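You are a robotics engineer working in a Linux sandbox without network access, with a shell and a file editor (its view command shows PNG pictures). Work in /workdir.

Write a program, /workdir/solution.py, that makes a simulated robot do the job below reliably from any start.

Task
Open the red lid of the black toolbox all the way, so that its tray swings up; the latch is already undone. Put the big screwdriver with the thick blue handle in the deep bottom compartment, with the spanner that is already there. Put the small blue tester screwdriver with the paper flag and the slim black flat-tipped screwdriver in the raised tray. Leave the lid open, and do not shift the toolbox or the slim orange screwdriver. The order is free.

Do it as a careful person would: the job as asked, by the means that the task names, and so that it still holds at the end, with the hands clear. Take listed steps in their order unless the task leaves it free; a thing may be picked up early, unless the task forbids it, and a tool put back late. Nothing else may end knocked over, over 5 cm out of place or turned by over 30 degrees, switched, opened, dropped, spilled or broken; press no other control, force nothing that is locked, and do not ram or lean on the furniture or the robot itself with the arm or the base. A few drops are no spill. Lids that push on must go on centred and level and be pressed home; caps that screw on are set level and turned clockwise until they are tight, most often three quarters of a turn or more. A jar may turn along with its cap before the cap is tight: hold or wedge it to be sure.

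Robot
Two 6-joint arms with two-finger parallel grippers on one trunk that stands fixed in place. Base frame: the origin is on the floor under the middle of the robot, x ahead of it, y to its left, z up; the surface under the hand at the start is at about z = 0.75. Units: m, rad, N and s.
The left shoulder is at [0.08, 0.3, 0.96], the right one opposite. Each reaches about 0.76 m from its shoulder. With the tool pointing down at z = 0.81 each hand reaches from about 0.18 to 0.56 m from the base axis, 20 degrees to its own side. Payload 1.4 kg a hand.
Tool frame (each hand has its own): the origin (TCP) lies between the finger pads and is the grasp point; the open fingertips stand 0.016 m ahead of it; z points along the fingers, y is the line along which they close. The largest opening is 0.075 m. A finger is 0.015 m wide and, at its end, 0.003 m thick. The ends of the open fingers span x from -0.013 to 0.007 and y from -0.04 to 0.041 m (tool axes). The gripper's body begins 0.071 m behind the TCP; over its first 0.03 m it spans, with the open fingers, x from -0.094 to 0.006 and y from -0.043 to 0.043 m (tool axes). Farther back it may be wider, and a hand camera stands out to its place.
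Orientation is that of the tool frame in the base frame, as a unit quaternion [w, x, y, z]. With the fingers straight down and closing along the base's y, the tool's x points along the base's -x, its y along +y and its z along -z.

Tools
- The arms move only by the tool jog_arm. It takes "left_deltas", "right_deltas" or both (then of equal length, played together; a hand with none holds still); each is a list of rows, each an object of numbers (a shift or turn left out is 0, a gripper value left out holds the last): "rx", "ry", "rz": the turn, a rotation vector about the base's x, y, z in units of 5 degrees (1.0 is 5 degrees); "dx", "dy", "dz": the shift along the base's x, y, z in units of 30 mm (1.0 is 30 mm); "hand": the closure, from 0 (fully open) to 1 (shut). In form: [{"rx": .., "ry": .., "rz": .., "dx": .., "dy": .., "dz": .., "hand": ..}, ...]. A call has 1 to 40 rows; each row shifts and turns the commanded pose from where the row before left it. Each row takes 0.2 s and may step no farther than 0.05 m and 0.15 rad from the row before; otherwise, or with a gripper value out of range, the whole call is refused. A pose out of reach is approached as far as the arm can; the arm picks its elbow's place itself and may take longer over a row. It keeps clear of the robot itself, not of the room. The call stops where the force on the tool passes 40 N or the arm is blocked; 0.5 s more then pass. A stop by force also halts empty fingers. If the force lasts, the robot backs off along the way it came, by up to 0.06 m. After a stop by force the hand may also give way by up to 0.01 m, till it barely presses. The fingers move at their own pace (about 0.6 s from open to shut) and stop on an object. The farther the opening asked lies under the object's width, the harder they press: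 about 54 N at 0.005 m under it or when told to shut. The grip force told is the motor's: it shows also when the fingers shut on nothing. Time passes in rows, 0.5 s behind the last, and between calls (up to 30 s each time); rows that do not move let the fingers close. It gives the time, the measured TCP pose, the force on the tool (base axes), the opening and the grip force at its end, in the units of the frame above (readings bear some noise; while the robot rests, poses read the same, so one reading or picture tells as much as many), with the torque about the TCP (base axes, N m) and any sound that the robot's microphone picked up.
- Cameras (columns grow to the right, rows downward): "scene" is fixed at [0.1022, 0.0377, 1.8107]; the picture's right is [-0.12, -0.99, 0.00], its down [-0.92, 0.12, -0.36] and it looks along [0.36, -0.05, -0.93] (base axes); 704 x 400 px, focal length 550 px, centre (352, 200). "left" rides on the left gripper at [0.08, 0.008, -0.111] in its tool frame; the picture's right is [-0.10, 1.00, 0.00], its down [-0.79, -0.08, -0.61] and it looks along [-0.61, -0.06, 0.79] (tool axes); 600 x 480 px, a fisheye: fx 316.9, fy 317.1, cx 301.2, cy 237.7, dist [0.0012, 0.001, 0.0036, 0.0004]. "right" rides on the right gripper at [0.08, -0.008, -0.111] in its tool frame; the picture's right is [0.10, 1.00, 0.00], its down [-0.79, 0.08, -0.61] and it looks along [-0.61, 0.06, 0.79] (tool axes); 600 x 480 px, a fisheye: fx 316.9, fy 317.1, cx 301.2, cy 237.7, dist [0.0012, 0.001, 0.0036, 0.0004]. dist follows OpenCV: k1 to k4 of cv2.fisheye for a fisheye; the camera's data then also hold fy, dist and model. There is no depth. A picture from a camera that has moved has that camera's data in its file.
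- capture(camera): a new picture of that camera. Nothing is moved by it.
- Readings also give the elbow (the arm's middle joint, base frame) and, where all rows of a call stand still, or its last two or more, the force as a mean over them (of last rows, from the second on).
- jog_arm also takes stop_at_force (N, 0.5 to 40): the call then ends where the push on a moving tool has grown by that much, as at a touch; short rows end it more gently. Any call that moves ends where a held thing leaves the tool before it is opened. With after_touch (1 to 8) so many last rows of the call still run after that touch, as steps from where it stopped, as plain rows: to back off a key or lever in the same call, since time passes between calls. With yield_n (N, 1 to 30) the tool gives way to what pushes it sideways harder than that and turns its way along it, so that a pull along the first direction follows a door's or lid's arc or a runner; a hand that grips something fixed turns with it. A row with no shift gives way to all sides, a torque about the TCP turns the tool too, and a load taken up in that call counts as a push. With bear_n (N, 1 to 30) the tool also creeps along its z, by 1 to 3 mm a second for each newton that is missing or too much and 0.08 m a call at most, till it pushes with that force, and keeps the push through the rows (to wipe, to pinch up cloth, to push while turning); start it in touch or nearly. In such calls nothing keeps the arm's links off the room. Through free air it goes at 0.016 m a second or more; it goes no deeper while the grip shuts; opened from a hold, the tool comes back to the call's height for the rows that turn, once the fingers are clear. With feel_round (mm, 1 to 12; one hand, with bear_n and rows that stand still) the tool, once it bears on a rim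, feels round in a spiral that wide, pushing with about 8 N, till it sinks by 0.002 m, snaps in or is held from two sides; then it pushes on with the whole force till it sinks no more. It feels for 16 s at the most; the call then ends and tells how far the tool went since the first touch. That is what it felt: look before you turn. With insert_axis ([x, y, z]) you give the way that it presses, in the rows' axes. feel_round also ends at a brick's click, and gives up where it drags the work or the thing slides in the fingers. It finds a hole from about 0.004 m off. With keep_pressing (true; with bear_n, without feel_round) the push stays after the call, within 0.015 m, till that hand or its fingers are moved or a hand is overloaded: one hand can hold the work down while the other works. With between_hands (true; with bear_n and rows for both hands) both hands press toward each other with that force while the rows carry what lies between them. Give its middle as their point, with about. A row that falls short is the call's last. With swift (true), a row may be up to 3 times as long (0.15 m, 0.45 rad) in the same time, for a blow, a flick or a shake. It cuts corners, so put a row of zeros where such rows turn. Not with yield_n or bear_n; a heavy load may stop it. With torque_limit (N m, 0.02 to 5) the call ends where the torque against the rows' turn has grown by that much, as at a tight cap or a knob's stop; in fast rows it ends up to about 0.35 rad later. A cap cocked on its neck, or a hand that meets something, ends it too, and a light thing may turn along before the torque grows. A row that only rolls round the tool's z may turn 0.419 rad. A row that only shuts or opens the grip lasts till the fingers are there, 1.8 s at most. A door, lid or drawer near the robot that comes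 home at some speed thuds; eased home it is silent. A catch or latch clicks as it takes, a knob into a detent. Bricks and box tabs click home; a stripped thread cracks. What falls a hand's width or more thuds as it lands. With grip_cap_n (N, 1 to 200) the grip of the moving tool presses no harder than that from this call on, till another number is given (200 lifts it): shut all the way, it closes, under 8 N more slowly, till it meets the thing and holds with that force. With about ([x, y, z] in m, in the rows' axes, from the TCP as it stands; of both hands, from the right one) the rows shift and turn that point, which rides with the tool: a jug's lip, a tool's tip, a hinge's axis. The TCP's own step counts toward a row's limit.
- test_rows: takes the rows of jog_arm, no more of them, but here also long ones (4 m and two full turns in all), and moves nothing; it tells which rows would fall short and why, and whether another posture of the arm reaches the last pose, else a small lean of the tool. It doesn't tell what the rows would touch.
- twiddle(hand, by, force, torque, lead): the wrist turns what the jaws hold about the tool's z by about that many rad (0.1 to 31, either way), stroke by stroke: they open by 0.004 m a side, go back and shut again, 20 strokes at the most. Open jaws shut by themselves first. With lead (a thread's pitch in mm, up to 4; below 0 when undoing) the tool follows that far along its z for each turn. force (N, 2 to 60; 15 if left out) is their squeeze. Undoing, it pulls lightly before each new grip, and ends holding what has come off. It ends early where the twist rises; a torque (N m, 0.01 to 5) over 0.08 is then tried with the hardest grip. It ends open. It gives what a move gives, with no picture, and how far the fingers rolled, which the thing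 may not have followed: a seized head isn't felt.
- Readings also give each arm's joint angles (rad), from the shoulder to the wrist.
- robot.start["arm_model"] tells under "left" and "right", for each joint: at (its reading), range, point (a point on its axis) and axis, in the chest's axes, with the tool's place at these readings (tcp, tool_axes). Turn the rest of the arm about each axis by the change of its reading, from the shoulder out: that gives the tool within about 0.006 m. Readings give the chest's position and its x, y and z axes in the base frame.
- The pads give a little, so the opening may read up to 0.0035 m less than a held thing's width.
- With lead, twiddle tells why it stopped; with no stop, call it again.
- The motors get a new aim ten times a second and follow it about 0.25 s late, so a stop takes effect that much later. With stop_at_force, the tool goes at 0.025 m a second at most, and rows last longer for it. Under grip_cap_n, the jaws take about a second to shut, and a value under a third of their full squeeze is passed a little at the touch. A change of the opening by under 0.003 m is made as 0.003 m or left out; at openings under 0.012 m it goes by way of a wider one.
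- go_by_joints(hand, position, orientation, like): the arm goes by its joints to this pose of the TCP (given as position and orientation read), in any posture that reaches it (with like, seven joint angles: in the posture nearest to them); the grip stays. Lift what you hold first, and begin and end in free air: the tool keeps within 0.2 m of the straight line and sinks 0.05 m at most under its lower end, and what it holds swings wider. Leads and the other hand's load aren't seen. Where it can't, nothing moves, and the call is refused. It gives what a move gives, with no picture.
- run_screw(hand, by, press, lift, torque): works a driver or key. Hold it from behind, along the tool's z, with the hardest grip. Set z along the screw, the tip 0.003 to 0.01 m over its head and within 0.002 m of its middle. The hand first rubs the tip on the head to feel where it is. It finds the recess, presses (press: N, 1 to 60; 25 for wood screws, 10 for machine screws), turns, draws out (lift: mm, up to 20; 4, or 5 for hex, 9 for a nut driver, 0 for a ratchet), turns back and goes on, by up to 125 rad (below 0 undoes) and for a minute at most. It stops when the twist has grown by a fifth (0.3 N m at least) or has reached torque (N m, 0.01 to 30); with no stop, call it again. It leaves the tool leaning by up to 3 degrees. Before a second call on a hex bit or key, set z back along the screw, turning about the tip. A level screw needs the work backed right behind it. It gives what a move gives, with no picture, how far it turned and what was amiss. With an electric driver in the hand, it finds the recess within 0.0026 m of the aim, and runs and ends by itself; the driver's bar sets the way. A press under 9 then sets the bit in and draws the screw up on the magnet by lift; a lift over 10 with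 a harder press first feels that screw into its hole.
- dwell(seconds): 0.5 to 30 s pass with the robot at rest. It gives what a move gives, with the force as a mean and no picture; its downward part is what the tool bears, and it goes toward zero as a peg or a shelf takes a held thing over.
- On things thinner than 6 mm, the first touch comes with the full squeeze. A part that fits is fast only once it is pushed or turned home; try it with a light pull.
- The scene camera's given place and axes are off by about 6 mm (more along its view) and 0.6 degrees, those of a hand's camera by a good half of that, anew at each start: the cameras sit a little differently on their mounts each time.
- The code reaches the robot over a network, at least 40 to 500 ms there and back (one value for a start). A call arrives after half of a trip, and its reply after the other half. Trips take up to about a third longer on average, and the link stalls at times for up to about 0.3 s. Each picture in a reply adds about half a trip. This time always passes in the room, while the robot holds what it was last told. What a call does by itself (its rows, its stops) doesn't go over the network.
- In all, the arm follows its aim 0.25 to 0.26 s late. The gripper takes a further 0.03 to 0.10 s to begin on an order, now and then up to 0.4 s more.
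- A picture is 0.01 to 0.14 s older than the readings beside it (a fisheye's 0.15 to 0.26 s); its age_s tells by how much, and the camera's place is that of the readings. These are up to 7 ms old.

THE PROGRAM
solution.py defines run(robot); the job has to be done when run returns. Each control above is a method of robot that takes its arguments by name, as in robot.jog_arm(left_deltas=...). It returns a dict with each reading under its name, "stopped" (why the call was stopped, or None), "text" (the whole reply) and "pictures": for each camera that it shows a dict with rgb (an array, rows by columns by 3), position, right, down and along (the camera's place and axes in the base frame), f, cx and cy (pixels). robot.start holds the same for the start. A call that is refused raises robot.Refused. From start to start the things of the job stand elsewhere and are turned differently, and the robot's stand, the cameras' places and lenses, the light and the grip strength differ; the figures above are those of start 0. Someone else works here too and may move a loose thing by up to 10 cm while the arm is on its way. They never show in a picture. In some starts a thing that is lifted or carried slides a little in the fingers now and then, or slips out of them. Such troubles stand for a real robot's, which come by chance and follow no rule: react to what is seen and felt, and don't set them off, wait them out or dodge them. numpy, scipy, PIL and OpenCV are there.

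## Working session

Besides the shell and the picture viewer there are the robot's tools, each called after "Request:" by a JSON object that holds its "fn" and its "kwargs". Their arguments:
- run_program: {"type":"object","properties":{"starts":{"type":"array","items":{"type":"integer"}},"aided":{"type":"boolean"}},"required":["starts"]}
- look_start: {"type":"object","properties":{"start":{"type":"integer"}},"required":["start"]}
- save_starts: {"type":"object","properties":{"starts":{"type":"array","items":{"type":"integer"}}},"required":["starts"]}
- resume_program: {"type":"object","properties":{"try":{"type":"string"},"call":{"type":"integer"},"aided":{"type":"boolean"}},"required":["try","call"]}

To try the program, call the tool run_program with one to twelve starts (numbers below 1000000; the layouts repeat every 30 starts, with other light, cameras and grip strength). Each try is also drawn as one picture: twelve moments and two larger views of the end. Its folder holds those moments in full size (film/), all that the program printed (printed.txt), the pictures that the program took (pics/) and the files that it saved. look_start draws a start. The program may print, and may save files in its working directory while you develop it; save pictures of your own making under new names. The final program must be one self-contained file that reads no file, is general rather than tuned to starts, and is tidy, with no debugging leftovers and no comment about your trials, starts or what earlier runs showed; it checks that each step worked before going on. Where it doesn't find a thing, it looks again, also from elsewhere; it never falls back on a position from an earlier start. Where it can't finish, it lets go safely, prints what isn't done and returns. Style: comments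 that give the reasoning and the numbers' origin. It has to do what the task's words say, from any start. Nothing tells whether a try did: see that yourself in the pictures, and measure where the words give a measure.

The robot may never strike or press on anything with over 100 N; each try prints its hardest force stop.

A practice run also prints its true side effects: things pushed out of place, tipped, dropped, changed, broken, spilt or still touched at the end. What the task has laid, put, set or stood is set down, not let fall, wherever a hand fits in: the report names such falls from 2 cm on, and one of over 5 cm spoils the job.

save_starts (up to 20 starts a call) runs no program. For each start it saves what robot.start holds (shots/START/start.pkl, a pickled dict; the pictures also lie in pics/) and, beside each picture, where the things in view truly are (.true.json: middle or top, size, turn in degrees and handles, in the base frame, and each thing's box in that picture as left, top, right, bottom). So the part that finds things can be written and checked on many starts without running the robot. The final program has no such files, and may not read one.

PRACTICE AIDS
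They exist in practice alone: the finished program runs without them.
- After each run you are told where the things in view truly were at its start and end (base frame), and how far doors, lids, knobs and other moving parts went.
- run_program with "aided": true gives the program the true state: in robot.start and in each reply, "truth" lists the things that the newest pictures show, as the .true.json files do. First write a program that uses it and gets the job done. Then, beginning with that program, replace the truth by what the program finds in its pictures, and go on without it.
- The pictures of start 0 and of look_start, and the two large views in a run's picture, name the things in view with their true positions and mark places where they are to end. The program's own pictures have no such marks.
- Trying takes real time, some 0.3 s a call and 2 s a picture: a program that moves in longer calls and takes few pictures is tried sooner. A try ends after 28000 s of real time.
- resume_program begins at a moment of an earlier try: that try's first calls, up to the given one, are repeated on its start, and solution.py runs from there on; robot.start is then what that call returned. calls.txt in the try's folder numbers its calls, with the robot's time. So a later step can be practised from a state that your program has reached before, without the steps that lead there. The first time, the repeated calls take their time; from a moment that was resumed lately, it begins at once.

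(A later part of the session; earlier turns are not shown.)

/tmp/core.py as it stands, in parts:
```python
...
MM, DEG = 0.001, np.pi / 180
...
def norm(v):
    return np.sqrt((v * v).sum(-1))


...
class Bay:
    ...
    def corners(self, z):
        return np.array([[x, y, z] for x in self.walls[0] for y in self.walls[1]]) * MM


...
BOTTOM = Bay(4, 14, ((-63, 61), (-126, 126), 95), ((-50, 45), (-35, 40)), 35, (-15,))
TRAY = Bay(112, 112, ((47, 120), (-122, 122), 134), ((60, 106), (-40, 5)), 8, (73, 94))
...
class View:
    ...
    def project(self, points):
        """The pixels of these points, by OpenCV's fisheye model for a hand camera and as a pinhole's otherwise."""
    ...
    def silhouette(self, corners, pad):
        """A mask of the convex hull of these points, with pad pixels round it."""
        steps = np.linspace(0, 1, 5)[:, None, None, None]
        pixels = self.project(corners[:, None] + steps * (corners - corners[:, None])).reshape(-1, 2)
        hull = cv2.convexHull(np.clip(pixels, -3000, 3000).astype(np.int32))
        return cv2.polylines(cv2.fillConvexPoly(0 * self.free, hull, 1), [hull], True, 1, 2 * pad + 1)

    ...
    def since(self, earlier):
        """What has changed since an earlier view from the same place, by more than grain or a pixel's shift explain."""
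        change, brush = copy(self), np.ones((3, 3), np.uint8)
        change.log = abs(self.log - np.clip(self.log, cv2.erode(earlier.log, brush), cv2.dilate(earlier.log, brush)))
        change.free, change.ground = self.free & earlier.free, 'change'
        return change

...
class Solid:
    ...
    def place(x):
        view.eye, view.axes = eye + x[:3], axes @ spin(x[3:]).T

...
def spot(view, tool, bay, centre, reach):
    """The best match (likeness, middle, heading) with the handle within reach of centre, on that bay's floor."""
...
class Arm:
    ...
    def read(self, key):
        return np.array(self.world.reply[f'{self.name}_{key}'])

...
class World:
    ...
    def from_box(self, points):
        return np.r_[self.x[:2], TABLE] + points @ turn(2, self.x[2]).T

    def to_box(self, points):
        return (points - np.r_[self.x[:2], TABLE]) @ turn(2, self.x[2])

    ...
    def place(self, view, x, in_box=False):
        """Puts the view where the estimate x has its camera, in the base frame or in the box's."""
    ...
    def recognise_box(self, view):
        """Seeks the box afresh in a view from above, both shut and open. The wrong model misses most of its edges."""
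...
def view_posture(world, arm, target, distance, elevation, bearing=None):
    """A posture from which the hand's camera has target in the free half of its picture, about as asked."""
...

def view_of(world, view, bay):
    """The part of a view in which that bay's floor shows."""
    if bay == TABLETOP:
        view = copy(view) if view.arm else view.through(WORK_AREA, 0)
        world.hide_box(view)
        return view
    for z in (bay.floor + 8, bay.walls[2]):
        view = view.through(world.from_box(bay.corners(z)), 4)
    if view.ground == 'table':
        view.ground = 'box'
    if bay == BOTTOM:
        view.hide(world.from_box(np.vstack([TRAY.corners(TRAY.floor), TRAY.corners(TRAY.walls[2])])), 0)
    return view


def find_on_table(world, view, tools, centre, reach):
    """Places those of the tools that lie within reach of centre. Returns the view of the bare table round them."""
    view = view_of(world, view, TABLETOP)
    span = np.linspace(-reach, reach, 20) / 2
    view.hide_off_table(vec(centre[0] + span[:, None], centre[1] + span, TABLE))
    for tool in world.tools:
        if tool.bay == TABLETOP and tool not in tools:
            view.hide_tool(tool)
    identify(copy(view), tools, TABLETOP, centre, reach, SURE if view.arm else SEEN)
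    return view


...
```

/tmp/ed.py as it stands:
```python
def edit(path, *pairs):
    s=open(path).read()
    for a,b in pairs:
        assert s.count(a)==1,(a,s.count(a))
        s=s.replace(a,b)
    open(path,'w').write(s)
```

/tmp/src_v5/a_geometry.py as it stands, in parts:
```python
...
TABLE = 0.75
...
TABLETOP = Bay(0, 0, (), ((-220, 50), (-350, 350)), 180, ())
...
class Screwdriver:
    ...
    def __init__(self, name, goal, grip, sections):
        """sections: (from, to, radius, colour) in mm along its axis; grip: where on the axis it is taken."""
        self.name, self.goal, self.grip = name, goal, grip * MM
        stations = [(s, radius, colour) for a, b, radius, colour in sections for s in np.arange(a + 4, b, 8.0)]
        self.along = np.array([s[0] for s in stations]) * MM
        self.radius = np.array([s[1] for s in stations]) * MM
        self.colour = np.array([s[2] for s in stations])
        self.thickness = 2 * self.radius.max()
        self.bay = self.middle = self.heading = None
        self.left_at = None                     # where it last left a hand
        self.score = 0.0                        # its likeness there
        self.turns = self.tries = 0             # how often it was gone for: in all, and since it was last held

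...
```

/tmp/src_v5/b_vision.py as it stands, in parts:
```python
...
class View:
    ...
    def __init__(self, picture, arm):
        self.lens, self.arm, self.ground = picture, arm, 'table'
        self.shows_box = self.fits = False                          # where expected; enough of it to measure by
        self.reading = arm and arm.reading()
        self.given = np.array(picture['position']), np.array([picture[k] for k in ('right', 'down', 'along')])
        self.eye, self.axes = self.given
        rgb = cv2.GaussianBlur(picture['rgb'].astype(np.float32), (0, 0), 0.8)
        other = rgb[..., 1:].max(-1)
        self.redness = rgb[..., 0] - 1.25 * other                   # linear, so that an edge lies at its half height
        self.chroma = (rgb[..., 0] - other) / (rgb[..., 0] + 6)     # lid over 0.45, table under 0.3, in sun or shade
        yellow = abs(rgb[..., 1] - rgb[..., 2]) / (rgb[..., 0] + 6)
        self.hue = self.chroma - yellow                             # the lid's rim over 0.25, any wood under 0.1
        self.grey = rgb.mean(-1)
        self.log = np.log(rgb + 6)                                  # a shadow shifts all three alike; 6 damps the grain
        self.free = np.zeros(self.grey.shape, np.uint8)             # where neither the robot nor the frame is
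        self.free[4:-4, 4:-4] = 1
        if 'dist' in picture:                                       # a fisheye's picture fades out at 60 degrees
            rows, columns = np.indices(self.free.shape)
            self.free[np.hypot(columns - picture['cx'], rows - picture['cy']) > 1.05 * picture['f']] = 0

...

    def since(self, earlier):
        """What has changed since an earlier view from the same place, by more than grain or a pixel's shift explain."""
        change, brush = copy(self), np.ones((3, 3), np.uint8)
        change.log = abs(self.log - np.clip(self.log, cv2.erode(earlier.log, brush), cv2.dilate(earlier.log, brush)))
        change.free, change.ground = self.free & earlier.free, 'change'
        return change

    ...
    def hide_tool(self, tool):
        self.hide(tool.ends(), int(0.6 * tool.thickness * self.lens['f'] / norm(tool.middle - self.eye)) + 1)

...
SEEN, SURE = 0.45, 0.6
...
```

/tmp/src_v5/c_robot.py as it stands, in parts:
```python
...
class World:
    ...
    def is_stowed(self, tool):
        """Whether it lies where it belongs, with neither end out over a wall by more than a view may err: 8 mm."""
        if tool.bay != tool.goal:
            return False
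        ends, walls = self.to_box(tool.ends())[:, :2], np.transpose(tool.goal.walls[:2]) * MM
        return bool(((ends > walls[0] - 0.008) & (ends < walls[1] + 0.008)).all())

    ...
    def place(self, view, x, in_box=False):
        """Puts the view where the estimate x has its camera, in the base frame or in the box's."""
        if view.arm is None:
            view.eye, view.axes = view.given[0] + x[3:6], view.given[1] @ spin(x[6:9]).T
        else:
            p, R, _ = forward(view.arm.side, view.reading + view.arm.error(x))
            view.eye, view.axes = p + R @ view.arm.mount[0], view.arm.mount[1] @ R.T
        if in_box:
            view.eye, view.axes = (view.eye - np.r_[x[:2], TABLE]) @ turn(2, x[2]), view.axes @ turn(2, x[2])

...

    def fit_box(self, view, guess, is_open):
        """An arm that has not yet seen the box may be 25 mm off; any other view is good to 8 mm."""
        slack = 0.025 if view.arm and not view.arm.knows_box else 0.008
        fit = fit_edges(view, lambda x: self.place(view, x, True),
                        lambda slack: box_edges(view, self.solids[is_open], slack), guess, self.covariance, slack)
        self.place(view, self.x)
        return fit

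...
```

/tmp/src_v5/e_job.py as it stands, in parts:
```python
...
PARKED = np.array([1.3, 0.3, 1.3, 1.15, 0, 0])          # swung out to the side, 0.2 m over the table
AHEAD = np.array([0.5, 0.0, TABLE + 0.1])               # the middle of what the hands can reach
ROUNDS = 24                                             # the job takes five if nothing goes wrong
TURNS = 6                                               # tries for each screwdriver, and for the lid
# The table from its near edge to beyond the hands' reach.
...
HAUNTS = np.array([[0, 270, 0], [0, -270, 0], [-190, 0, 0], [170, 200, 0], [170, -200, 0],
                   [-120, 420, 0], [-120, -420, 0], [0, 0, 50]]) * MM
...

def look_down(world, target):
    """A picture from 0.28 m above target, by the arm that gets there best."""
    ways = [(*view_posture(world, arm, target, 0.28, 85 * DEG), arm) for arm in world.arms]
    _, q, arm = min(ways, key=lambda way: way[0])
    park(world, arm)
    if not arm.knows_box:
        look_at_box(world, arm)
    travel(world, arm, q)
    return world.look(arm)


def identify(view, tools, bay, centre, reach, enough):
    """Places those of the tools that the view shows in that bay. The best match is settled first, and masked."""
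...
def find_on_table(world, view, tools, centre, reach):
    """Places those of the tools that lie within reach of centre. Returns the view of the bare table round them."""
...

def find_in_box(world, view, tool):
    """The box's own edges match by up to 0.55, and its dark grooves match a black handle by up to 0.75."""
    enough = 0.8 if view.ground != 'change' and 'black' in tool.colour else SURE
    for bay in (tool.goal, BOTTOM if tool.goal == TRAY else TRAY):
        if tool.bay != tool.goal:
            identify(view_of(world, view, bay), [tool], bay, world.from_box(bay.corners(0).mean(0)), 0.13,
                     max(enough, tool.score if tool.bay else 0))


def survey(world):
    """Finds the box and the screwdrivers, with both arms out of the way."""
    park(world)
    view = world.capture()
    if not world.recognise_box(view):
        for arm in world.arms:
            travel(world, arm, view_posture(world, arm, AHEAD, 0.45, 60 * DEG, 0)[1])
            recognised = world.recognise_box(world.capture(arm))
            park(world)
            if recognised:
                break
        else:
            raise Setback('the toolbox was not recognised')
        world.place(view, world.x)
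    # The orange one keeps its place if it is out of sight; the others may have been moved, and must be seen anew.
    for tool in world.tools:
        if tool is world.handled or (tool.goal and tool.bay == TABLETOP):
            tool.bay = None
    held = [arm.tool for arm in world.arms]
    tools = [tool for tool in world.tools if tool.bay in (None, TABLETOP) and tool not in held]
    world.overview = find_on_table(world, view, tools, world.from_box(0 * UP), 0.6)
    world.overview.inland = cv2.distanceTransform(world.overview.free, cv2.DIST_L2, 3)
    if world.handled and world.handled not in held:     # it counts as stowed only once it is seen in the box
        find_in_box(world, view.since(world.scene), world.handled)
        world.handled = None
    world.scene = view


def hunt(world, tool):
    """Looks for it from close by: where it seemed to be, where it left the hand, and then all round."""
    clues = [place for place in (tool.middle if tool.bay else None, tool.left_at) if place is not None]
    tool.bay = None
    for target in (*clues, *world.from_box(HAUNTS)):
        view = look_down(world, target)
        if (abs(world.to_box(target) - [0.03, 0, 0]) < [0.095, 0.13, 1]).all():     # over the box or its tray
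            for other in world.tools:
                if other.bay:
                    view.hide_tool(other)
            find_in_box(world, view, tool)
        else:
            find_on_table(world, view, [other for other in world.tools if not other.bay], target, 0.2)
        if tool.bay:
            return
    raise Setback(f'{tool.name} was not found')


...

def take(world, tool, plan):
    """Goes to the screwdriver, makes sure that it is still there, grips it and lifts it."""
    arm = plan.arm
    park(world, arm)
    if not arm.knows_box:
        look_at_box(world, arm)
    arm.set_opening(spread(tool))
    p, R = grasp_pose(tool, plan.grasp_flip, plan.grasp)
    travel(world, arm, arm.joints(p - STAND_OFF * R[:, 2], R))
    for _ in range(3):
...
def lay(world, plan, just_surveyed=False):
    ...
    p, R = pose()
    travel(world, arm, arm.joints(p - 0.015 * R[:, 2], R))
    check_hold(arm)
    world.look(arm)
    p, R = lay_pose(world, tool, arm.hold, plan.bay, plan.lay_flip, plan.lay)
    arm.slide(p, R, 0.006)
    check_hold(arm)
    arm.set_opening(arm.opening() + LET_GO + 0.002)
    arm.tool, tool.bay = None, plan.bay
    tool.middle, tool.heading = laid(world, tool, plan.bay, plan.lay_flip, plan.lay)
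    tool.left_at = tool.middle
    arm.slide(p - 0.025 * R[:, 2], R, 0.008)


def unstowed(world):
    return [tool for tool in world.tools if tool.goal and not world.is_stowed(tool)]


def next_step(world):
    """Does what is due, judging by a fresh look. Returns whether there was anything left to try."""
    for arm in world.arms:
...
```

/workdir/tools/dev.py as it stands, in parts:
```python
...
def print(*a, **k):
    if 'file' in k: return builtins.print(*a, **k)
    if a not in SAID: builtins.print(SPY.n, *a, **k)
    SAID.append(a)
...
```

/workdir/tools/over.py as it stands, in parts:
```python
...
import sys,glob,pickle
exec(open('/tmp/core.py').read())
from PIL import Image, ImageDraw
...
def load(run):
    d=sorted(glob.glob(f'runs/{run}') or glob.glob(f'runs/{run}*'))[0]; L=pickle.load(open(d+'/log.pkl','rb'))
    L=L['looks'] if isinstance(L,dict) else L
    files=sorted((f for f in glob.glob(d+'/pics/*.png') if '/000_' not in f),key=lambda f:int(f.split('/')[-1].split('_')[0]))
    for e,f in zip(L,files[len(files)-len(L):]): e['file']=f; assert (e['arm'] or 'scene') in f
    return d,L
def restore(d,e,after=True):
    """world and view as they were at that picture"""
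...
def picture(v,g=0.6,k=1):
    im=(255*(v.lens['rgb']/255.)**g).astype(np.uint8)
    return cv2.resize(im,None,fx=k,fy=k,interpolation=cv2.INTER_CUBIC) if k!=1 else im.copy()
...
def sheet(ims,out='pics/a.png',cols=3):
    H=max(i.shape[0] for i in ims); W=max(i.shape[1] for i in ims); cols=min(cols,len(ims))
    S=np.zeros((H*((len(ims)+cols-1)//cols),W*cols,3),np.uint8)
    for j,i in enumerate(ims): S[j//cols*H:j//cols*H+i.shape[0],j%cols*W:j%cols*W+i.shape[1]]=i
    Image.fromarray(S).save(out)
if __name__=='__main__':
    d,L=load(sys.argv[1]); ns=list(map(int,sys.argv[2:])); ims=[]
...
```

```bash
cd /workdir && for d in runs/022_start37 runs/024_start23 runs/024_start49 runs/028_start268853 runs/028_start776839 runs/027_start71 runs/026_start22; do echo == $d; grep -E 'spot .* slim black (tray|bottom)|PLAN the slim' $d/log.txt | cut -c1-120; done; python3 - <<'P'
import json,glob,numpy as np
# scene camera places over the runs
rows=[]
for f in sorted(glob.glob('/workdir/shots/*/pics/*scene*.json')+glob.glob('/workdir/runs/0[23]*/pics/000_scene.json')):
    if 'true' in f: continue
    j=json.load(open(f)); s=f.split('/')[3]; n=int(s.split('start')[-1])
    rows.append((n%30,n,np.round(j['position'],2).tolist()))
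seen={}
for l,n,p in rows: seen.setdefault(l,[]).append(p)
for l in sorted(seen): print(l,seen[l][:3])
P
```

```text
== runs/022_start37
[ 60   117s] PLAN the slim black screwdriver: left cost 11.3 flips 00 grasp [ 27.9 -21.6  -0.8] table [-193.8  167.3    
[ 77   159s] PLAN the slim black screwdriver: left cost 11.2 flips 00 grasp [ 35.6 -20.   -1.6] table [-193.8  167.3    
[ 99   203s]   spot scene slim black tray 0.42 (array([ 698.3, -310.2,  867.2]), 240) err [ 304.3 -286.2  112.2] -91.0 0
[ 99   203s]   spot scene slim black bottom 0.47 (array([ 641.5, -306.6,  759.2]), 272) err [ 247.5 -282.6    4.2] -59.1
[ 99   203s] PLAN the slim black screwdriver: right cost 4.1 flips 10 grasp [-4.4  3.2 -0.2] tray [ 78.8 -13.1  10.4  -2
[125   257s]   spot scene slim black tray 0.97 (array([ 676.9, -199.6,  867.2]), 85) err [-7.1  4.4  0.2] -2.5 0.1s
== runs/024_start23
[ 86   214s] PLAN the slim black screwdriver: left cost 11.9 flips 10 grasp [13.  -0.7  0.3] table [-194.6   97.3    8.4
[111   273s]   spot scene slim black tray 0.42 (array([ 685.2, -165.4,  867.2]), 268)  0.1s
[111   273s]   spot scene slim black bottom 0.48 (array([ 699.2, -214.6,  759.2]), 272)  0.1s
[111   273s] PLAN the slim black screwdriver: right cost 6.7 flips 10 grasp [-4.4  5.1 -0.6] tray [ 89.9 -15.1  12.2   3
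[135   329s]   spot scene slim black tray 0.96 (array([ 734.2, -108.8,  867.2]), 275)  0.1s
== runs/024_start49
[ 83   172s] PLAN the slim black screwdriver: left cost 15.0 flips 00 grasp [21.   0.3 -0.4] table [-199.7  -19.4    8.3
[107   218s]   spot scene slim black tray 0.35 (array([ 754.5, -184.3,  867.2]), 185)  0.1s
[107   218s]   spot scene slim black bottom 0.36 (array([730.1, -47.9, 759.2]), 91)  0.1s
[107   218s] PLAN the slim black screwdriver: right cost 9.9 flips 10 grasp [-7.1 -1.9 -2.4] tray [ 90.1 -17.4  14.3  -2
[131   270s]   spot scene slim black tray 0.76 (array([766.7, -75.9, 867.2]), 81)  0.1s
== runs/028_start268853
[109   290s] PLAN the slim black screwdriver: left cost 12.0 flips 10 grasp [12.9 -0.7  0.3] table [-219.3   47.7    8.3
[134   340s]   spot scene slim black tray 0.35 (array([ 684.9, -137.7,  867.2]), 93)  0.1s
[134   340s]   spot scene slim black bottom 0.48 (array([714.7, -15.1, 759.2]), 272)  0.1s
[134   340s] PLAN the slim black screwdriver: right cost 6.7 flips 10 grasp [-6.   3.3 -2.3] tray [ 93.7 -20.4  11.9  -5
[158   386s]   spot scene slim black tray 0.85 (array([ 750.1, -122.9,  867.2]), 95)  0.1s
== runs/028_start776839
[ 85   171s] PLAN the slim black screwdriver: left cost 15.9 flips 00 grasp [20.9  0.3 -0.4] table [-190.1   -3.7    8.3
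[109   218s]   spot scene slim black tray 0.00 None  0.0s
[109   218s]   spot scene slim black bottom 0.00 None  0.0s
[109   218s] PLAN the slim black screwdriver: right cost 9.7 flips 00 grasp [16.5  5.1 -5.4] tray [ 91.8 -40.   12.5   7
[135   269s]   spot scene slim black tray 0.95 (array([757.8, -82.5, 867.2]), 282)  0.1s
== runs/027_start71
[ 59   135s] PLAN the slim black screwdriver: left cost 6.8 flips 11 grasp [-7.3 14.4 -1.9] tray [89.8 -1.9 10.4 -8.   3
[ 80   187s]   spot scene slim black tray 0.60 (array([603. ,  67.6, 867.2]), 201) err [ 22.    9.6 -17.8] 12.8 0.1s
== runs/026_start22
[ 62   133s] PLAN the slim black screwdriver: left cost 6.0 flips 01 grasp [18.5  2.7 -2. ] tray [91.5 -6.9 11.8 -3.2  3
[ 86   182s]   spot scene slim black tray 0.72 (array([680. ,  50.5, 867.2]), 84)  0.1s
0 [[0.58, 0.22, 1.84], [0.68, 0.17, 1.83], [0.68, 0.17, 1.83]]
1 [[-0.16, 0.11, 2.12], [-0.16, 0.11, 2.12], [-0.0, 0.04, 1.81]]
2 [[0.44, -0.28, 1.89], [0.27, -0.23, 1.89], [0.15, -0.23, 1.87]]
3 [[0.29, 0.06, 1.88], [0.29, 0.06, 1.88], [0.29, 0.06, 1.88]]
4 [[0.82, 0.67, 1.57], [0.82, 0.67, 1.57], [0.82, 0.67, 1.57]]
5 [[0.41, -0.28, 1.9], [0.41, -0.28, 1.9], [0.31, -0.26, 1.9]]
6 [[0.4, -0.0, 1.92], [0.4, -0.0, 1.92], [0.56, 0.09, 1.91]]
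7 [[0.42, -0.19, 1.88], [0.42, -0.19, 1.88], [0.45, -0.29, 1.86]]
8 [[0.32, 0.01, 1.87], [0.32, 0.01, 1.87], [-0.0, 0.15, 2.13]]
9 [[0.14, 0.09, 1.84], [0.3, 0.07, 1.87], [0.14, 0.09, 1.84]]
10 [[0.12, -0.08, 1.78], [0.18, -0.34, 2.11], [0.34, -0.19, 1.82]]
11 [[0.48, -0.44, 2.21], [0.11, 0.18, 1.85], [0.11, 0.18, 1.85]]
12 [[0.76, 0.1, 1.79], [0.44, -0.19, 1.83], [0.76, 0.1, 1.79]]
13 [[0.42, -0.62, 1.6], [0.4, 0.28, 1.78], [0.42, -0.62, 1.6]]
14 [[0.4, 0.28, 1.88], [0.42, -0.07, 1.91], [0.5, -0.01, 1.91]]
15 [[0.59, 0.25, 1.86], [0.46, 0.37, 1.85], [0.59, 0.25, 1.86]]
16 [[0.25, -0.33, 1.85], [0.25, -0.33, 1.85], [0.26, -0.32, 1.85]]
17 [[0.16, 0.4, 2.12], [0.36, -0.11, 1.85], [0.36, -0.11, 1.85]]
18 [[0.34, -0.14, 2.23], [0.34, -0.14, 2.23], [0.65, -0.27, 2.19]]
19 [[0.26, -0.04, 1.8], [0.21, 0.04, 1.78], [0.52, 0.04, 1.84]]
20 [[0.37, -0.2, 2.27], [0.42, -0.29, 1.9], [0.37, -0.2, 2.27]]
21 [[0.28, -0.06, 1.88], [0.15, -0.1, 1.85], [0.15, -0.1, 1.85]]
22 [[0.47, -0.19, 1.81], [0.47, -0.19, 1.81], [0.55, -0.3, 2.14]]
23 [[0.52, 0.21, 1.86], [0.25, 0.11, 1.84], [0.52, 0.21, 1.86]]
24 [[0.44, -0.29, 1.95], [0.45, -0.06, 1.95]]
25 [[0.52, 0.23, 1.83], [0.57, -0.04, 1.87]]
26 [[0.59, -0.06, 1.85], [0.59, -0.06, 1.85], [0.45, -0.28, 1.79]]
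27 [[0.19, -0.3, 1.85], [0.24, 0.13, 1.87], [0.19, -0.3, 1.85]]
28 [[0.5, 0.18, 1.85], [0.5, 0.18, 1.85], [0.63, -0.09, 1.85]]
29 [[0.7, -0.33, 2.14], [0.7, -0.33, 2.14], [0.72, -0.15, 1.8]]
```

Request:
{"fn": "save_starts", "kwargs": {"starts": [100001,100002,100003,100004,100005,100006,100007,100008,100009,100010,100011,100012,100013,100014,100015,100016,100017,100018,100019,100020]}}

```text
shots/100001: start.pkl, pics/000_scene.true.json, pics/000_right.true.json, pics/000_left.true.json
shots/100002: start.pkl, pics/000_scene.true.json, pics/000_right.true.json, pics/000_left.true.json
shots/100003: start.pkl, pics/000_scene.true.json, pics/000_right.true.json, pics/000_left.true.json
shots/100004: start.pkl, pics/000_scene.true.json, pics/000_right.true.json, pics/000_left.true.json
shots/100005: start.pkl, pics/000_scene.true.json, pics/000_right.true.json, pics/000_left.true.json
shots/100006: start.pkl, pics/000_scene.true.json, pics/000_right.true.json, pics/000_left.true.json
shots/100007: start.pkl, pics/000_scene.true.json, pics/000_right.true.json, pics/000_left.true.json
shots/100008: start.pkl, pics/000_scene.true.json, pics/000_right.true.json, pics/000_left.true.json
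shots/100009: start.pkl, pics/000_scene.true.json, pics/000_right.true.json, pics/000_left.true.json
shots/100010: start.pkl, pics/000_scene.true.json, pics/000_right.true.json, pics/000_left.true.json
shots/100011: start.pkl, pics/000_scene.true.json, pics/000_right.true.json, pics/000_left.true.json
shots/100012: start.pkl, pics/000_scene.true.json, pics/000_right.true.json, pics/000_left.true.json
shots/100013: start.pkl, pics/000_scene.true.json, pics/000_right.true.json, pics/000_left.true.json
shots/100014: start.pkl, pics/000_scene.true.json, pics/000_right.true.json, pics/000_left.true.json
shots/100015: start.pkl, pics/000_scene.true.json, pics/000_right.true.json, pics/000_left.true.json
shots/100016: start.pkl, pics/000_scene.true.json, pics/000_right.true.json, pics/000_left.true.json
shots/100017: start.pkl, pics/000_scene.true.json, pics/000_right.true.json, pics/000_left.true.json
shots/100018: start.pkl, pics/000_scene.true.json, pics/000_right.true.json, pics/000_left.true.json
shots/100019: start.pkl, pics/000_scene.true.json, pics/000_right.true.json, pics/000_left.true.json
shots/100020: start.pkl, pics/000_scene.true.json, pics/000_right.true.json, pics/000_left.true.json
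```

```bash
cd /workdir && python3 - <<'P'
import json,glob,numpy as np
rows={}
for f in sorted(glob.glob('/workdir/shots/*/pics/*scene*.json')+glob.glob('/workdir/runs/0*/pics/000_scene.json')):
    if 'true' in f: continue
    j=json.load(open(f)); s=f.split('/')[3]; n=int(s.split('start')[-1])
    rows[n]=(np.round(j['position'],2).tolist(),np.round(j['along'],2).tolist(),round(j['f']))
print(len(rows))
for n,(p,a,f) in rows.items():
    if a[2]>-0.85: print(n,n%30,p,a,f)
P
ls shots | wc -l; ls shots/100001 shots/100001/pics
```

```text
122
4 4 [0.82, 0.67, 1.57] [-0.42, -0.6, -0.68] 460
13 13 [0.42, -0.62, 1.6] [0.01, 0.6, -0.8] 453
989230 10 [1.22, -0.65, 1.64] [-0.61, 0.52, -0.61] 550
90
shots/100001:
pics
start.pkl

shots/100001/pics:
000_left.json
000_left.png
000_left.true.json
000_right.json
000_right.png
000_right.true.json
000_scene.json
000_scene.png
000_scene.true.json
```

```bash
cd /workdir && cat > /tmp/t1.py <<'P'
import sys; sys.path.insert(0,'tools')
from over import *
d,L=load('031_start556787')
e=[e for e in L if e['arm'] is None][-2]
def scene(f):
    e2=dict(e); e2['file']=f
    return restore(d,e2)
w,a=scene('runs/030_start556787/pics/077_scene.png'); w,b=scene('runs/030_start556787/pics/105_scene.png')
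w.recognise_box(b); w.place(a,w.x)
src=open('/tmp/core.py').read()
exec(src[src.index('def view_of'):src.index('def find_on_table')])
c=view_of(w,b.since(a),TRAY)
t=w.tools[1]
s,m,h=spot(c,t,TRAY,w.from_box(TRAY.corners(0).mean(0)),0.13); print(s,w.to_box(m)/MM,h/DEG)
uv=c.project(w.from_box(TRAY.corners(120))); x0,y0=(uv.min(0)-15).astype(int); x1,y1=(uv.max(0)+15).astype(int)
ims=[cv2.resize(i[y0:y1,x0:x1],None,fx=5,fy=5,interpolation=cv2.INTER_NEAREST) for i in (picture(a),picture(b),np.clip(c.log*1500*(0.3+0.7*c.free[...,None]),0,255).astype(np.uint8),np.clip(abs(b.log-a.log)*700,0,255).astype(np.uint8))]
sheet(ims,cols=4)
P
python3 /tmp/t1.py
```

```text
0.5718735630592603 [103.4   7.9 117.2] 89.60563200221824
```

View /workdir/pics/a.png

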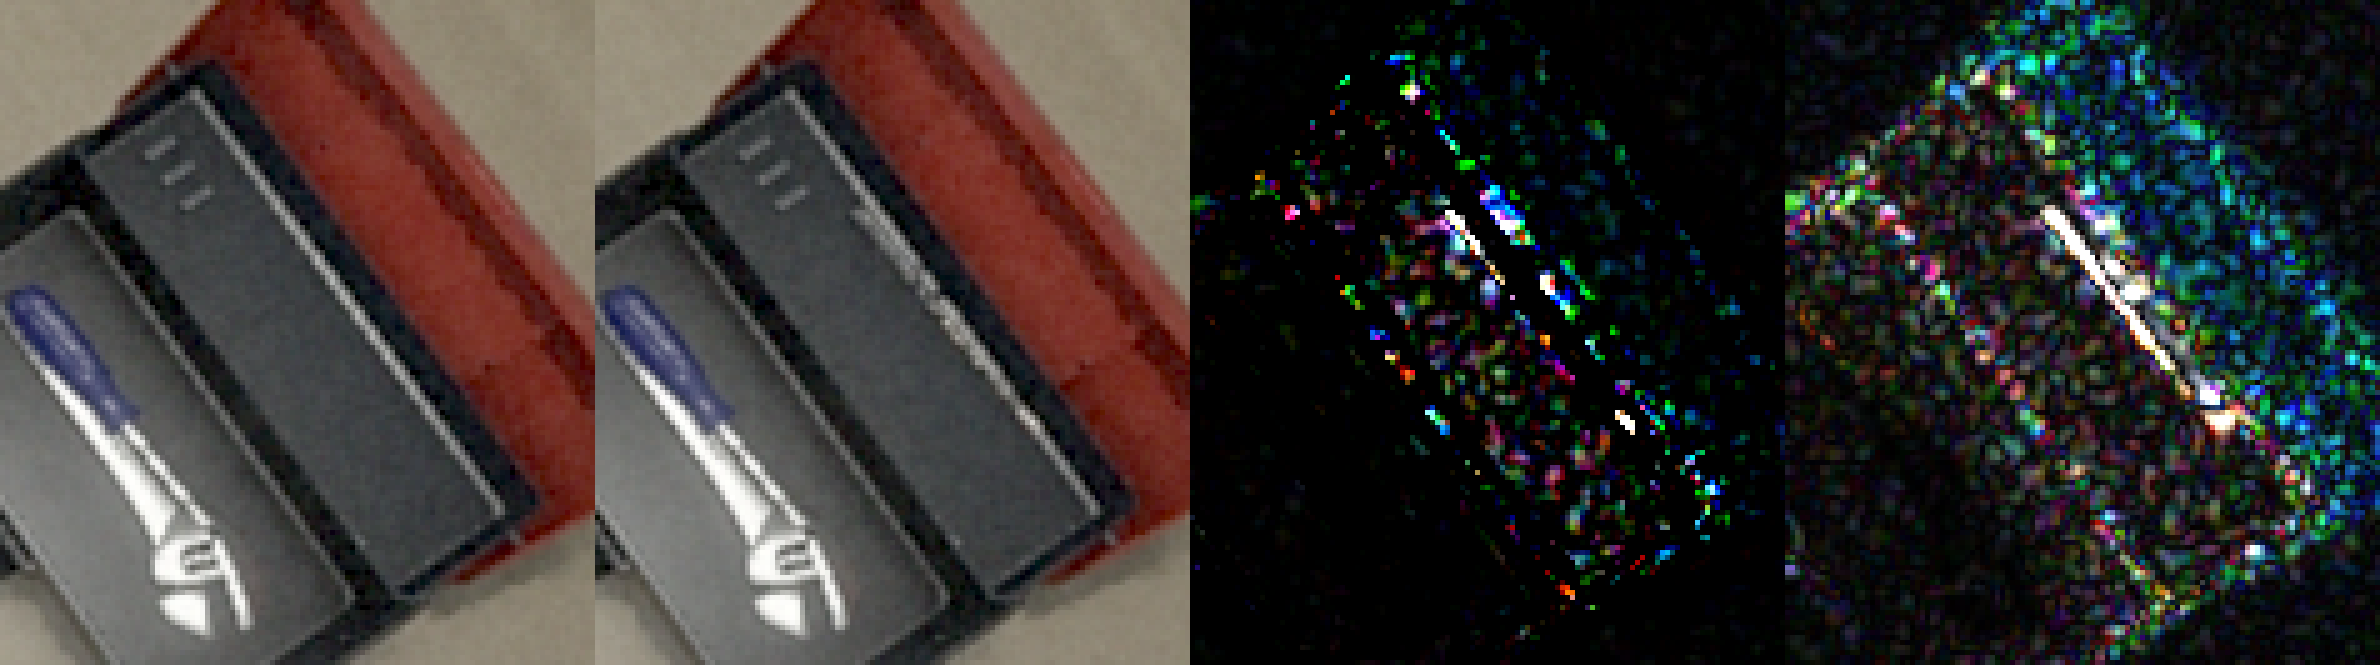

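```bash
cd /workdir && cat > /tmp/t2.py <<'P'
import sys; sys.path.insert(0,'tools')
from over import *
from multiprocessing import Pool
def variant(b,a,k,grey):
    change,brush=copy(b),np.ones((3,3),np.uint8)
    A,B=a.log,b.log
    if grey:
        A=np.repeat(np.log(a.grey+6)[...,None],3,-1); B=np.repeat(np.log(b.grey+6)[...,None],3,-1)
    change.log=abs(B-np.clip(B,A+k*(cv2.erode(A,brush)-A),A+k*(cv2.dilate(A,brush)-A)))
    change.free,change.ground=b.free&a.free,'change'
    return change
V=[(1,0),(0.5,0),(0.3,0),(0.5,1),(0.3,1),(0.15,1)]
def job(run):
    try: d,L=load(run)
    except Exception as ex: return []
    S=[e for e in L if e['arm'] is None]; out=[]
    for e0,e1 in zip(S,S[1:]):
        if not e0['is_open']: continue
        new=[i for i in range(3) if e1['tools'][i][2] in('tray','bottom') and e0['tools'][i][2]=='table']
        if len(new)!=1: continue
        w,a=restore(d,e0); w,b=restore(d,e1); i=new[0]
        def sc(t,bay): return [spot(view_of(w,variant(b,a,*v),bay),w.tools[t],bay,w.from_box(bay.corners(0).mean(0)),0.13)[0] for v in V]
        out.append((run,['big','black','tester'][i],sc(i,w.tools[i].goal)))
        if i==0: out.append((run,'null black tray',sc(1,TRAY)))
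        if i==1: out+= [(run,'null black bottom',sc(1,BOTTOM)),(run,'null big bottom',sc(0,BOTTOM))]
    return out
if __name__=='__main__':
    runs=[r.split('/')[1] for r in sorted(glob.glob('runs/02[2-68]_*')+glob.glob('runs/031_*'))]
    with Pool(8) as p: R=sum(p.map(job,runs),[])
    np.set_printoptions(precision=2)
    print(V)
    for kind in sorted({r[1] for r in R}):
        s=np.sort(np.array([r[2] for r in R if r[1]==kind]),0)
        print(kind,len(s)); print(s[-3:] if 'null' in kind else s[:4]); print(' median',np.median(s,0))
P
nproc; time python3 /tmp/t2.py
```

```text
2
[(1, 0), (0.5, 0), (0.3, 0), (0.5, 1), (0.3, 1), (0.15, 1)]
big 40
[[0.44 0.46 0.47 0.47 0.47 0.48]
 [0.48 0.48 0.5  0.47 0.48 0.5 ]
 [0.49 0.51 0.51 0.49 0.54 0.5 ]
 [0.59 0.73 0.73 0.59 0.62 0.6 ]]
 median [0.81 0.9  0.92 0.86 0.89 0.88]
black 39
[[0.35 0.54 0.69 0.6  0.66 0.67]
 [0.37 0.63 0.69 0.64 0.68 0.69]
 [0.72 0.73 0.69 0.73 0.7  0.71]
 [0.72 0.74 0.82 0.76 0.81 0.81]]
 median [0.95 0.96 0.96 0.96 0.96 0.96]
null big bottom 39
[[0.41 0.48 0.5  0.47 0.5  0.51]
 [0.44 0.49 0.53 0.49 0.51 0.56]
 [0.44 0.52 0.56 0.51 0.55 0.56]]
 median [0.35 0.38 0.41 0.38 0.41 0.41]
null black bottom 39
[[0.53 0.66 0.7  0.67 0.71 0.75]
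 [0.55 0.67 0.72 0.67 0.71 0.76]
 [0.55 0.71 0.78 0.68 0.8  0.82]]
 median [0.4  0.45 0.47 0.46 0.48 0.5 ]
null black tray 40
[[0.65 0.79 0.86 0.74 0.87 0.9 ]
 [0.8  0.98 0.96 0.98 0.95 0.98]
 [0.89 0.99 1.   0.99 1.   1.  ]]
 median [0.4  0.51 0.59 0.51 0.59 0.59]
tester 38
[[0.4  0.54 0.6  0.49 0.54 0.58]
 [0.76 0.77 0.82 0.53 0.58 0.66]
 [0.79 0.85 0.85 0.6  0.58 0.69]
 [0.85 0.86 0.86 0.66 0.64 0.69]]
 median [0.98 0.97 0.98 0.93 0.92 0.92]
real	1m47.480s
user	3m23.792s
sys	0m6.150s
```

```bash
cd /workdir && cat > /tmp/t2.py <<'P'
import sys; sys.path.insert(0,'tools')
from over import *
from multiprocessing import Pool
cv2.setNumThreads(1)
def variant(b,a,k,how):
    change,brush=copy(b),np.ones((3,3),np.uint8)
    A,B=a.log,b.log
    if how:
        M=cv2.getAffineTransform(b.anchors[:3].astype(np.float32),a.anchors[:3].astype(np.float32)).astype(np.float32)
        if how==2:
            mask=b.silhouette(b.corners,0)
            _,M=cv2.findTransformECC(A.mean(-1),B.mean(-1),np.eye(2,3,dtype=np.float32),cv2.MOTION_EUCLIDEAN,(3,30,1e-4),mask,3)
            M=cv2.invertAffineTransform(M)
        A=cv2.warpAffine(A,M,A.shape[1::-1],flags=cv2.INTER_CUBIC|cv2.WARP_INVERSE_MAP)
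    change.log=abs(B-np.clip(B,A+k*(cv2.erode(A,brush)-A),A+k*(cv2.dilate(A,brush)-A)))
    change.free,change.ground=b.free&a.free,'change'
    return change
V=[(1,0),(1,1),(0.6,1),(0.3,1),(0.6,2),(0.3,2)]
def job(run):
    try: d,L=load(run)
    except Exception as ex: return []
    S=[e for e in L if e['arm'] is None]; out=[]
    for e0,e1 in zip(S,S[1:]):
        if not e0['is_open']: continue
        new=[i for i in range(3) if e1['tools'][i][2] in('tray','bottom') and e0['tools'][i][2]=='table']
        if len(new)!=1: continue
        w,a=restore(d,e0); a.anchors=a.project(w.from_box(TRAY.corners(112)))
        w,b=restore(d,e1); b.anchors=b.project(w.from_box(TRAY.corners(112))); b.corners=w.from_box(np.vstack([TRAY.corners(134),BOTTOM.corners(95)])); i=new[0]
        vs=[variant(b,a,*v) for v in V]
        def sc(t,bay): return [spot(view_of(w,v,bay),w.tools[t],bay,w.from_box(bay.corners(0).mean(0)),0.13)[0] for v in vs]
        out.append((run,['big','black','tester'][i],sc(i,w.tools[i].goal),norm(a.anchors-b.anchors).max()))
        if i==0: out.append((run,'null black tray',sc(1,TRAY),norm(a.anchors-b.anchors).max()))
        if i==1: out+= [(run,'null black bottom',sc(1,BOTTOM),0)]
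    return out
if __name__=='__main__':
    runs=[r.split('/')[1] for r in sorted(glob.glob('runs/02[2-68]_*')+glob.glob('runs/031_*'))]
    with Pool(2) as p: R=sum(p.map(job,runs),[])
    np.set_printoptions(precision=2)
    print(V)
    for kind in sorted({r[1] for r in R}):
        s=np.sort(np.array([r[2] for r in R if r[1]==kind]),0)
        print(kind,len(s)); print(s[-3:] if 'null' in kind else s[:4]); print(' median',np.median(s,0))
    for r in R:
        if r[1]=='null black tray' and max(r[2])>0.75: print(r[0],np.array(r[2]),round(r[3],2))
P
time python3 /tmp/t2.py
```

```text
[(1, 0), (1, 1), (0.6, 1), (0.3, 1), (0.6, 2), (0.3, 2)]
big 40
[[0.44 0.41 0.46 0.47 0.45 0.47]
 [0.48 0.44 0.47 0.5  0.51 0.51]
 [0.49 0.46 0.51 0.51 0.51 0.51]
 [0.59 0.62 0.72 0.72 0.65 0.69]]
 median [0.81 0.81 0.88 0.9  0.87 0.92]
black 39
[[0.35 0.35 0.46 0.55 0.49 0.67]
 [0.37 0.47 0.63 0.7  0.57 0.69]
 [0.72 0.71 0.74 0.73 0.69 0.69]
 [0.72 0.73 0.75 0.82 0.74 0.82]]
 median [0.95 0.95 0.96 0.96 0.96 0.96]
null black bottom 39
[[0.53 0.52 0.65 0.7  0.64 0.7 ]
 [0.55 0.53 0.66 0.72 0.65 0.7 ]
 [0.55 0.55 0.7  0.77 0.7  0.7 ]]
 median [0.4  0.39 0.45 0.48 0.46 0.47]
null black tray 40
[[0.65 0.5  0.61 0.74 0.65 0.78]
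 [0.8  0.54 0.64 0.75 0.75 0.85]
 [0.89 0.66 0.82 0.86 0.83 0.86]]
 median [0.4  0.39 0.49 0.58 0.48 0.59]
tester 38
[[0.4  0.4  0.52 0.64 0.4  0.63]
 [0.76 0.76 0.76 0.82 0.76 0.79]
 [0.79 0.79 0.86 0.85 0.86 0.85]
 [0.85 0.85 0.86 0.86 0.86 0.85]]
 median [0.98 0.98 0.97 0.98 0.97 0.97]
023_start14 [0.65 0.66 0.82 0.86 0.83 0.85] 0.13
024_start15 [0.89 0.38 0.4  0.35 0.35 0.35] 1.85
024_start43 [0.53 0.54 0.56 0.6  0.75 0.86] 0.26
025_start45 [0.8  0.44 0.51 0.63 0.57 0.66] 1.31
026_start26 [0.35 0.43 0.64 0.75 0.64 0.76] 0.09
028_start724985 [0.45 0.41 0.57 0.71 0.57 0.78] 0.36
real	1m32.555s
user	2m53.671s
sys	0m2.520s
```

```bash
cd /workdir && cat /tmp/ed.py && grep -n "ground\|\.score\|handled\|world.scene\|self.scene" src/*.py
```

```text
def edit(path, *pairs):
    s=open(path).read()
    for a,b in pairs:
        assert s.count(a)==1,(a,s.count(a))
        s=s.replace(a,b)
    open(path,'w').write(s)
src/a_geometry.py:277:        self.score = 0.0                        # its likeness there
src/b_vision.py:7:        self.lens, self.arm, self.ground = picture, arm, 'table'
src/b_vision.py:66:        change.free, change.ground = self.free & earlier.free, 'change'
src/b_vision.py:191:    """What the rays through these points should show: 0 background, 1 the red lid, 2 black plastic."""
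src/b_vision.py:285:def tint(view, colour, thing, background):
src/b_vision.py:286:    """How strongly the step in log colour from the background to a thing speaks for that colour; about 1 if it is."""
src/b_vision.py:287:    if view.ground == 'change':
src/b_vision.py:288:        return (thing.mean(-1) - background.mean(-1) - 0.01) / 0.05
src/b_vision.py:289:    step = thing - background
src/b_vision.py:292:        return (bluer - 0.15) / 0.6 if view.ground == 'table' else (bluer - 0.1) / 0.2
src/b_vision.py:322:    weight = np.where(wanted == 'black', 0.1, 1.0) if view.ground == 'change' else np.where(wanted == 'metal', 0.5, 1.0)
src/c_robot.py:164:        self.scene = self.overview = None               # the scene camera's last view, and the bare table in it
src/c_robot.py:165:        self.handled = None                             # the screwdriver that has been gripped since
src/c_robot.py:201:    def gaps(self, arm, q, balls, ignore=None, grounded=None):
src/c_robot.py:204:        If the hand is grounded in a bay, its fingers are meant to touch the floor there, which then does not count.
src/c_robot.py:208:        if grounded:
src/c_robot.py:209:            local[..., :FINGER_BALLS, 2] = np.maximum(local[..., :FINGER_BALLS, 2], grounded.clutter * MM + 0.018)
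src/e_job.py:71:        tool.bay, tool.middle, tool.heading, tool.score = bay, middle, heading, score
src/e_job.py:84:    if view.ground == 'table':
src/e_job.py:85:        view.ground = 'box'
src/e_job.py:105:    enough = 0.8 if view.ground != 'change' and 'black' in tool.colour else SURE
src/e_job.py:109:                     max(enough, tool.score if tool.bay else 0))
src/e_job.py:128:        if tool is world.handled or (tool.goal and tool.bay == TABLETOP):
src/e_job.py:134:    if world.handled and world.handled not in held:     # it counts as stowed only once it is seen in the box
src/e_job.py:135:        find_in_box(world, view.since(world.scene), world.handled)
src/e_job.py:136:        world.handled = None
src/e_job.py:137:    world.scene = view
src/e_job.py:232:    tool.bay, tool.tries, world.handled = None, 0, tool
src/e_job.py:298:        if tool.bay != TABLETOP or tool.score < SURE or tool.tries:
```

```bash
cd /workdir && python3 - <<'P'
exec(open('/tmp/ed.py').read())
edit('src/a_geometry.py',
("""        self.score = 0.0                        # its likeness there
""","""        self.before = None                      # a close view of the box without it
"""),
("""        self.left_at = None                     # where it last left a hand
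""","""        self.score = 0.0                        # its likeness there; 0 if it was laid there and not seen since
        self.left_at = None                     # where it last left a hand
"""))
edit('src/b_vision.py',
("""        self.eye, self.axes = self.given
""","""        self.eye, self.axes = self.given
        self.estimate = None                                        # World's x by which it was placed
"""),
("""    def since(self, earlier):
        \"\"\"What has changed since an earlier view from the same place, by more than grain or a pixel's shift explain.\"\"\"
        change, brush = copy(self), np.ones((3, 3), np.uint8)
        change.log = abs(self.log - np.clip(self.log, cv2.erode(earlier.log, brush), cv2.dilate(earlier.log, brush)))
        change.free, change.ground = self.free & earlier.free, 'change'
""","""    def since(self, earlier, warp):
        \"\"\"What differs from an earlier view, laid on this one by warp, by more than grain or a pixel's shift explain.\"\"\"
        change, brush, size = copy(self), np.ones((3, 3), np.uint8), self.free.shape[::-1]
        before = cv2.warpPerspective(earlier.log, warp, size, flags=cv2.INTER_CUBIC)
        change.log = abs(self.log - np.clip(self.log, cv2.erode(before, brush), cv2.dilate(before, brush)))
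        change.free, change.ground = self.free & cv2.warpPerspective(earlier.free, warp, size), 'change'
"""))
edit('src/c_robot.py',
("""        self.handled = None                             # the screwdriver that has been gripped since
""",""),
("""        \"\"\"Whether it lies where it belongs, with neither end out over a wall by more than a view may err: 8 mm.\"\"\"
        if tool.bay != tool.goal:
""","""        \"\"\"Whether it was seen where it belongs, with neither end out over a wall by more than a view may err: 8 mm.\"\"\"
        if tool.bay != tool.goal or not tool.score:
"""),
("""        if view.arm is None:
            view.eye, view.axes = view.given[0]""","""        view.estimate = x
        if view.arm is None:
            view.eye, view.axes = view.given[0]"""),
("""    def fit_box(self, view, guess, is_open):
""","""    def change(self, view, earlier, bay):
        \"\"\"What is new on a bay's floor since an earlier view of it from about the same place.\"\"\"
        corners = []
        for each in (copy(earlier), copy(view)):
            self.place(each, each.estimate, in_box=True)
            corners.append(each.project(bay.corners(bay.floor)).astype(np.float32))
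        return view.since(earlier, cv2.getPerspectiveTransform(*corners))

    def fit_box(self, view, guess, is_open):
"""))
s=open('src/e_job.py').read()
a=s.index('def find_in_box'); b=s.index('def survey')
s=s[:a]+'''def find_in_bay(world, view, tool, bay, earlier):
    """Seeks it in the box: by what has changed since an earlier view if there is one, and otherwise by its colours."""
    view = view_of(world, world.change(view, earlier, bay) if earlier else view, bay)
    identify(view, [tool], bay, world.from_box(bay.corners(0).mean(0)), 0.13, SURE)


'''+s[b:]
open('src/e_job.py','w').write(s)
edit('src/e_job.py',
("""        if tool is world.handled or (tool.goal and tool.bay == TABLETOP):
""","""        if tool.goal and tool.bay == TABLETOP:
"""),
("""    if world.handled and world.handled not in held:     # it counts as stowed only once it is seen in the box
        find_in_box(world, view.since(world.scene), world.handled)
        world.handled = None
    world.scene = view
""","""    for tool in unstowed(world):
        if tool.bay == tool.goal and not tool.score:    # it was laid there, but counts only once it is seen
            find_in_bay(world, view, tool, tool.goal, world.scene)
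    world.scene = view


def search_box(world, tool):
    view = look_down(world, world.from_box(INSIDE), [tool.before.arm] if tool.before else world.arms)
    for other in world.tools:
        if other.bay:
            view.hide_tool(other)
    for bay in (tool.goal, BOTTOM if tool.goal == TRAY else TRAY):
        if not tool.bay:
            find_in_bay(world, view, tool, bay, tool.before)
"""),
("""    for target in (*clues, *world.from_box(HAUNTS)):
        view = look_down(world, target)
        if (abs(world.to_box(target) - [0.03, 0, 0]) < [0.095, 0.13, 1]).all():     # over the box or its tray
            for other in world.tools:
                if other.bay:
                    view.hide_tool(other)
            find_in_box(world, view, tool)
        else:
            find_on_table(world, view, [other for other in world.tools if not other.bay], target, 0.2)
""","""    for target in (*clues, *world.from_box(HAUNTS)):
        if (abs(world.to_box(target) - INSIDE)[:2] > [0.095, 0.13]).any():      # not over the box or its tray
            view = look_down(world, target, world.arms)
            find_on_table(world, view, [other for other in world.tools if not other.bay], target, 0.2)
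        elif tool.left_at is not None:                  # only by way of a hand can it have got in there
            search_box(world, tool)
"""),
("""def look_down(world, target):
    \"\"\"A picture from 0.28 m above target, by the arm that gets there best.\"\"\"
    ways = [(*view_posture(world, arm, target, 0.28, 85 * DEG), arm) for arm in world.arms]
""","""def look_down(world, target, arms):
    \"\"\"A picture from 0.28 m above target, by that one of these arms which gets there best.\"\"\"
    ways = [(*view_posture(world, arm, target, 0.28, 85 * DEG), arm) for arm in arms]
"""),
("""AHEAD = np.array([0.5, 0.0, TABLE + 0.1])               # the middle of what the hands can reach
""","""AHEAD = np.array([0.5, 0.0, TABLE + 0.1])               # the middle of what the hands can reach
INSIDE = np.array([30, 0, 90]) * MM                     # the middle of the open box together with its tray
"""),
("""    tool.bay, tool.tries, world.handled = None, 0, tool
""","""    tool.bay, tool.tries = None, 0
"""),
("""    arm.tool, tool.bay = None, plan.bay
""","""    arm.tool, tool.bay, tool.score = None, plan.bay, 0.0
"""),
("""            take(world, tool, plan)
""","""            if tool.bay == TABLETOP and 'black' in tool.colour:     # in the black box it will show only as a change
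                tool.before = look_down(world, world.from_box(INSIDE), [plan.arm])
            take(world, tool, plan)
"""),
("""def unstowed(world):
    return [tool for tool in world.tools if tool.goal and not world.is_stowed(tool)]


""",""),
("""def survey(world):
""","""def unstowed(world):
    return [tool for tool in world.tools if tool.goal and not world.is_stowed(tool)]


def survey(world):
"""))
P
cat tools/fault.py; cat > tools/blind.py <<'P'
# the scene camera never confirms, so that the close look is used
_fib = find_in_bay
def find_in_bay(world, view, tool, bay, earlier):
    state = tool.bay, tool.middle, tool.heading, tool.score
    _fib(world, view, tool, bay, earlier)
    if view.arm is None: tool.bay, tool.middle, tool.heading, tool.score = state
P
tools/build.sh dev blind
```

```text
# ---- fault injection for practice, chosen by the box's place
_follow = Arm.follow
FAULT = dict(count=0, done=False)
def mode():
    y = SPY.truth['toolbox lid']['centre'][1] if 'mode' not in FAULT else 0
    return FAULT.setdefault('mode', MODES.get(round(y, 3)))
MODES = {-0.16: 'drop', -0.05: 'drop', 0.0: 'blind', 0.029: 'hook', -0.033: 'stuck', 0.011: 'moved'}
def follow(arm, postures, free=True):
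    if 'rng' not in FAULT:
        FAULT['rng'] = rng = np.random.default_rng(int(SPY.start['pictures']['scene']['rgb'].sum()))
        FAULT['which'], FAULT['share'] = rng.integers(3), rng.uniform(0.1, 1)
    if mode() == 'drop' and arm.tool and not FAULT['done'] and len(postures) > 6 and arm.tool is arm.world.tools[FAULT['which']]:
        FAULT['done'] = True
        _follow(arm, postures[:max(1, int(len(postures) * FAULT['share']))], free)
        say('FAULT', arm.tool.name, round(FAULT['share'], 2), arm.world.to_box(arm.pose()[0]) / MM, loud=True)
        arm.set_opening(arm.opening() + 0.012); arm.set_opening(0)
        raise Setback('dropped on purpose')
    if mode() == 'stuck' and arm.tool is arm.world.tools[2] and len(postures) > 6 and FAULT['count'] < 400:
        FAULT['count'] += 1
        raise Setback('stuck on purpose')
    return _follow(arm, postures, free)
Arm.follow = follow
_recognise = World.recognise_box
def recognise_box(world, view):
    if mode() == 'blind' and view.arm is None and FAULT['count'] < 2:
        FAULT['count'] += 1
        return False
    return _recognise(world, view)
World.recognise_box = recognise_box
_hook = hook_pose
def hook_pose(world, x, points):
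    short = mode() == 'hook' and world.lid_turns == 1 and len(points) == 1 and points[0, 0] < 0
    return _hook(world, x, points - short * np.array([0.014, 0, 0]))
_lay = lay
def lay(world, plan, **k):
    if mode() == 'moved' and not FAULT['done']:
        FAULT['done'] = True
        world.x[:2] += [0.04, 0.05]
    return _lay(world, plan, **k)
_take = take
def take(world, tool, plan):
    if mode() == 'moved' and tool.turns == 1 and tool is not world.tools[0]:
        tool.middle = tool.middle + [[0, 0, 0], [-0.02, 0.02, 0], [0.05, -0.05, 0]][world.tools.index(tool)]
    return _take(world, tool, plan)
```

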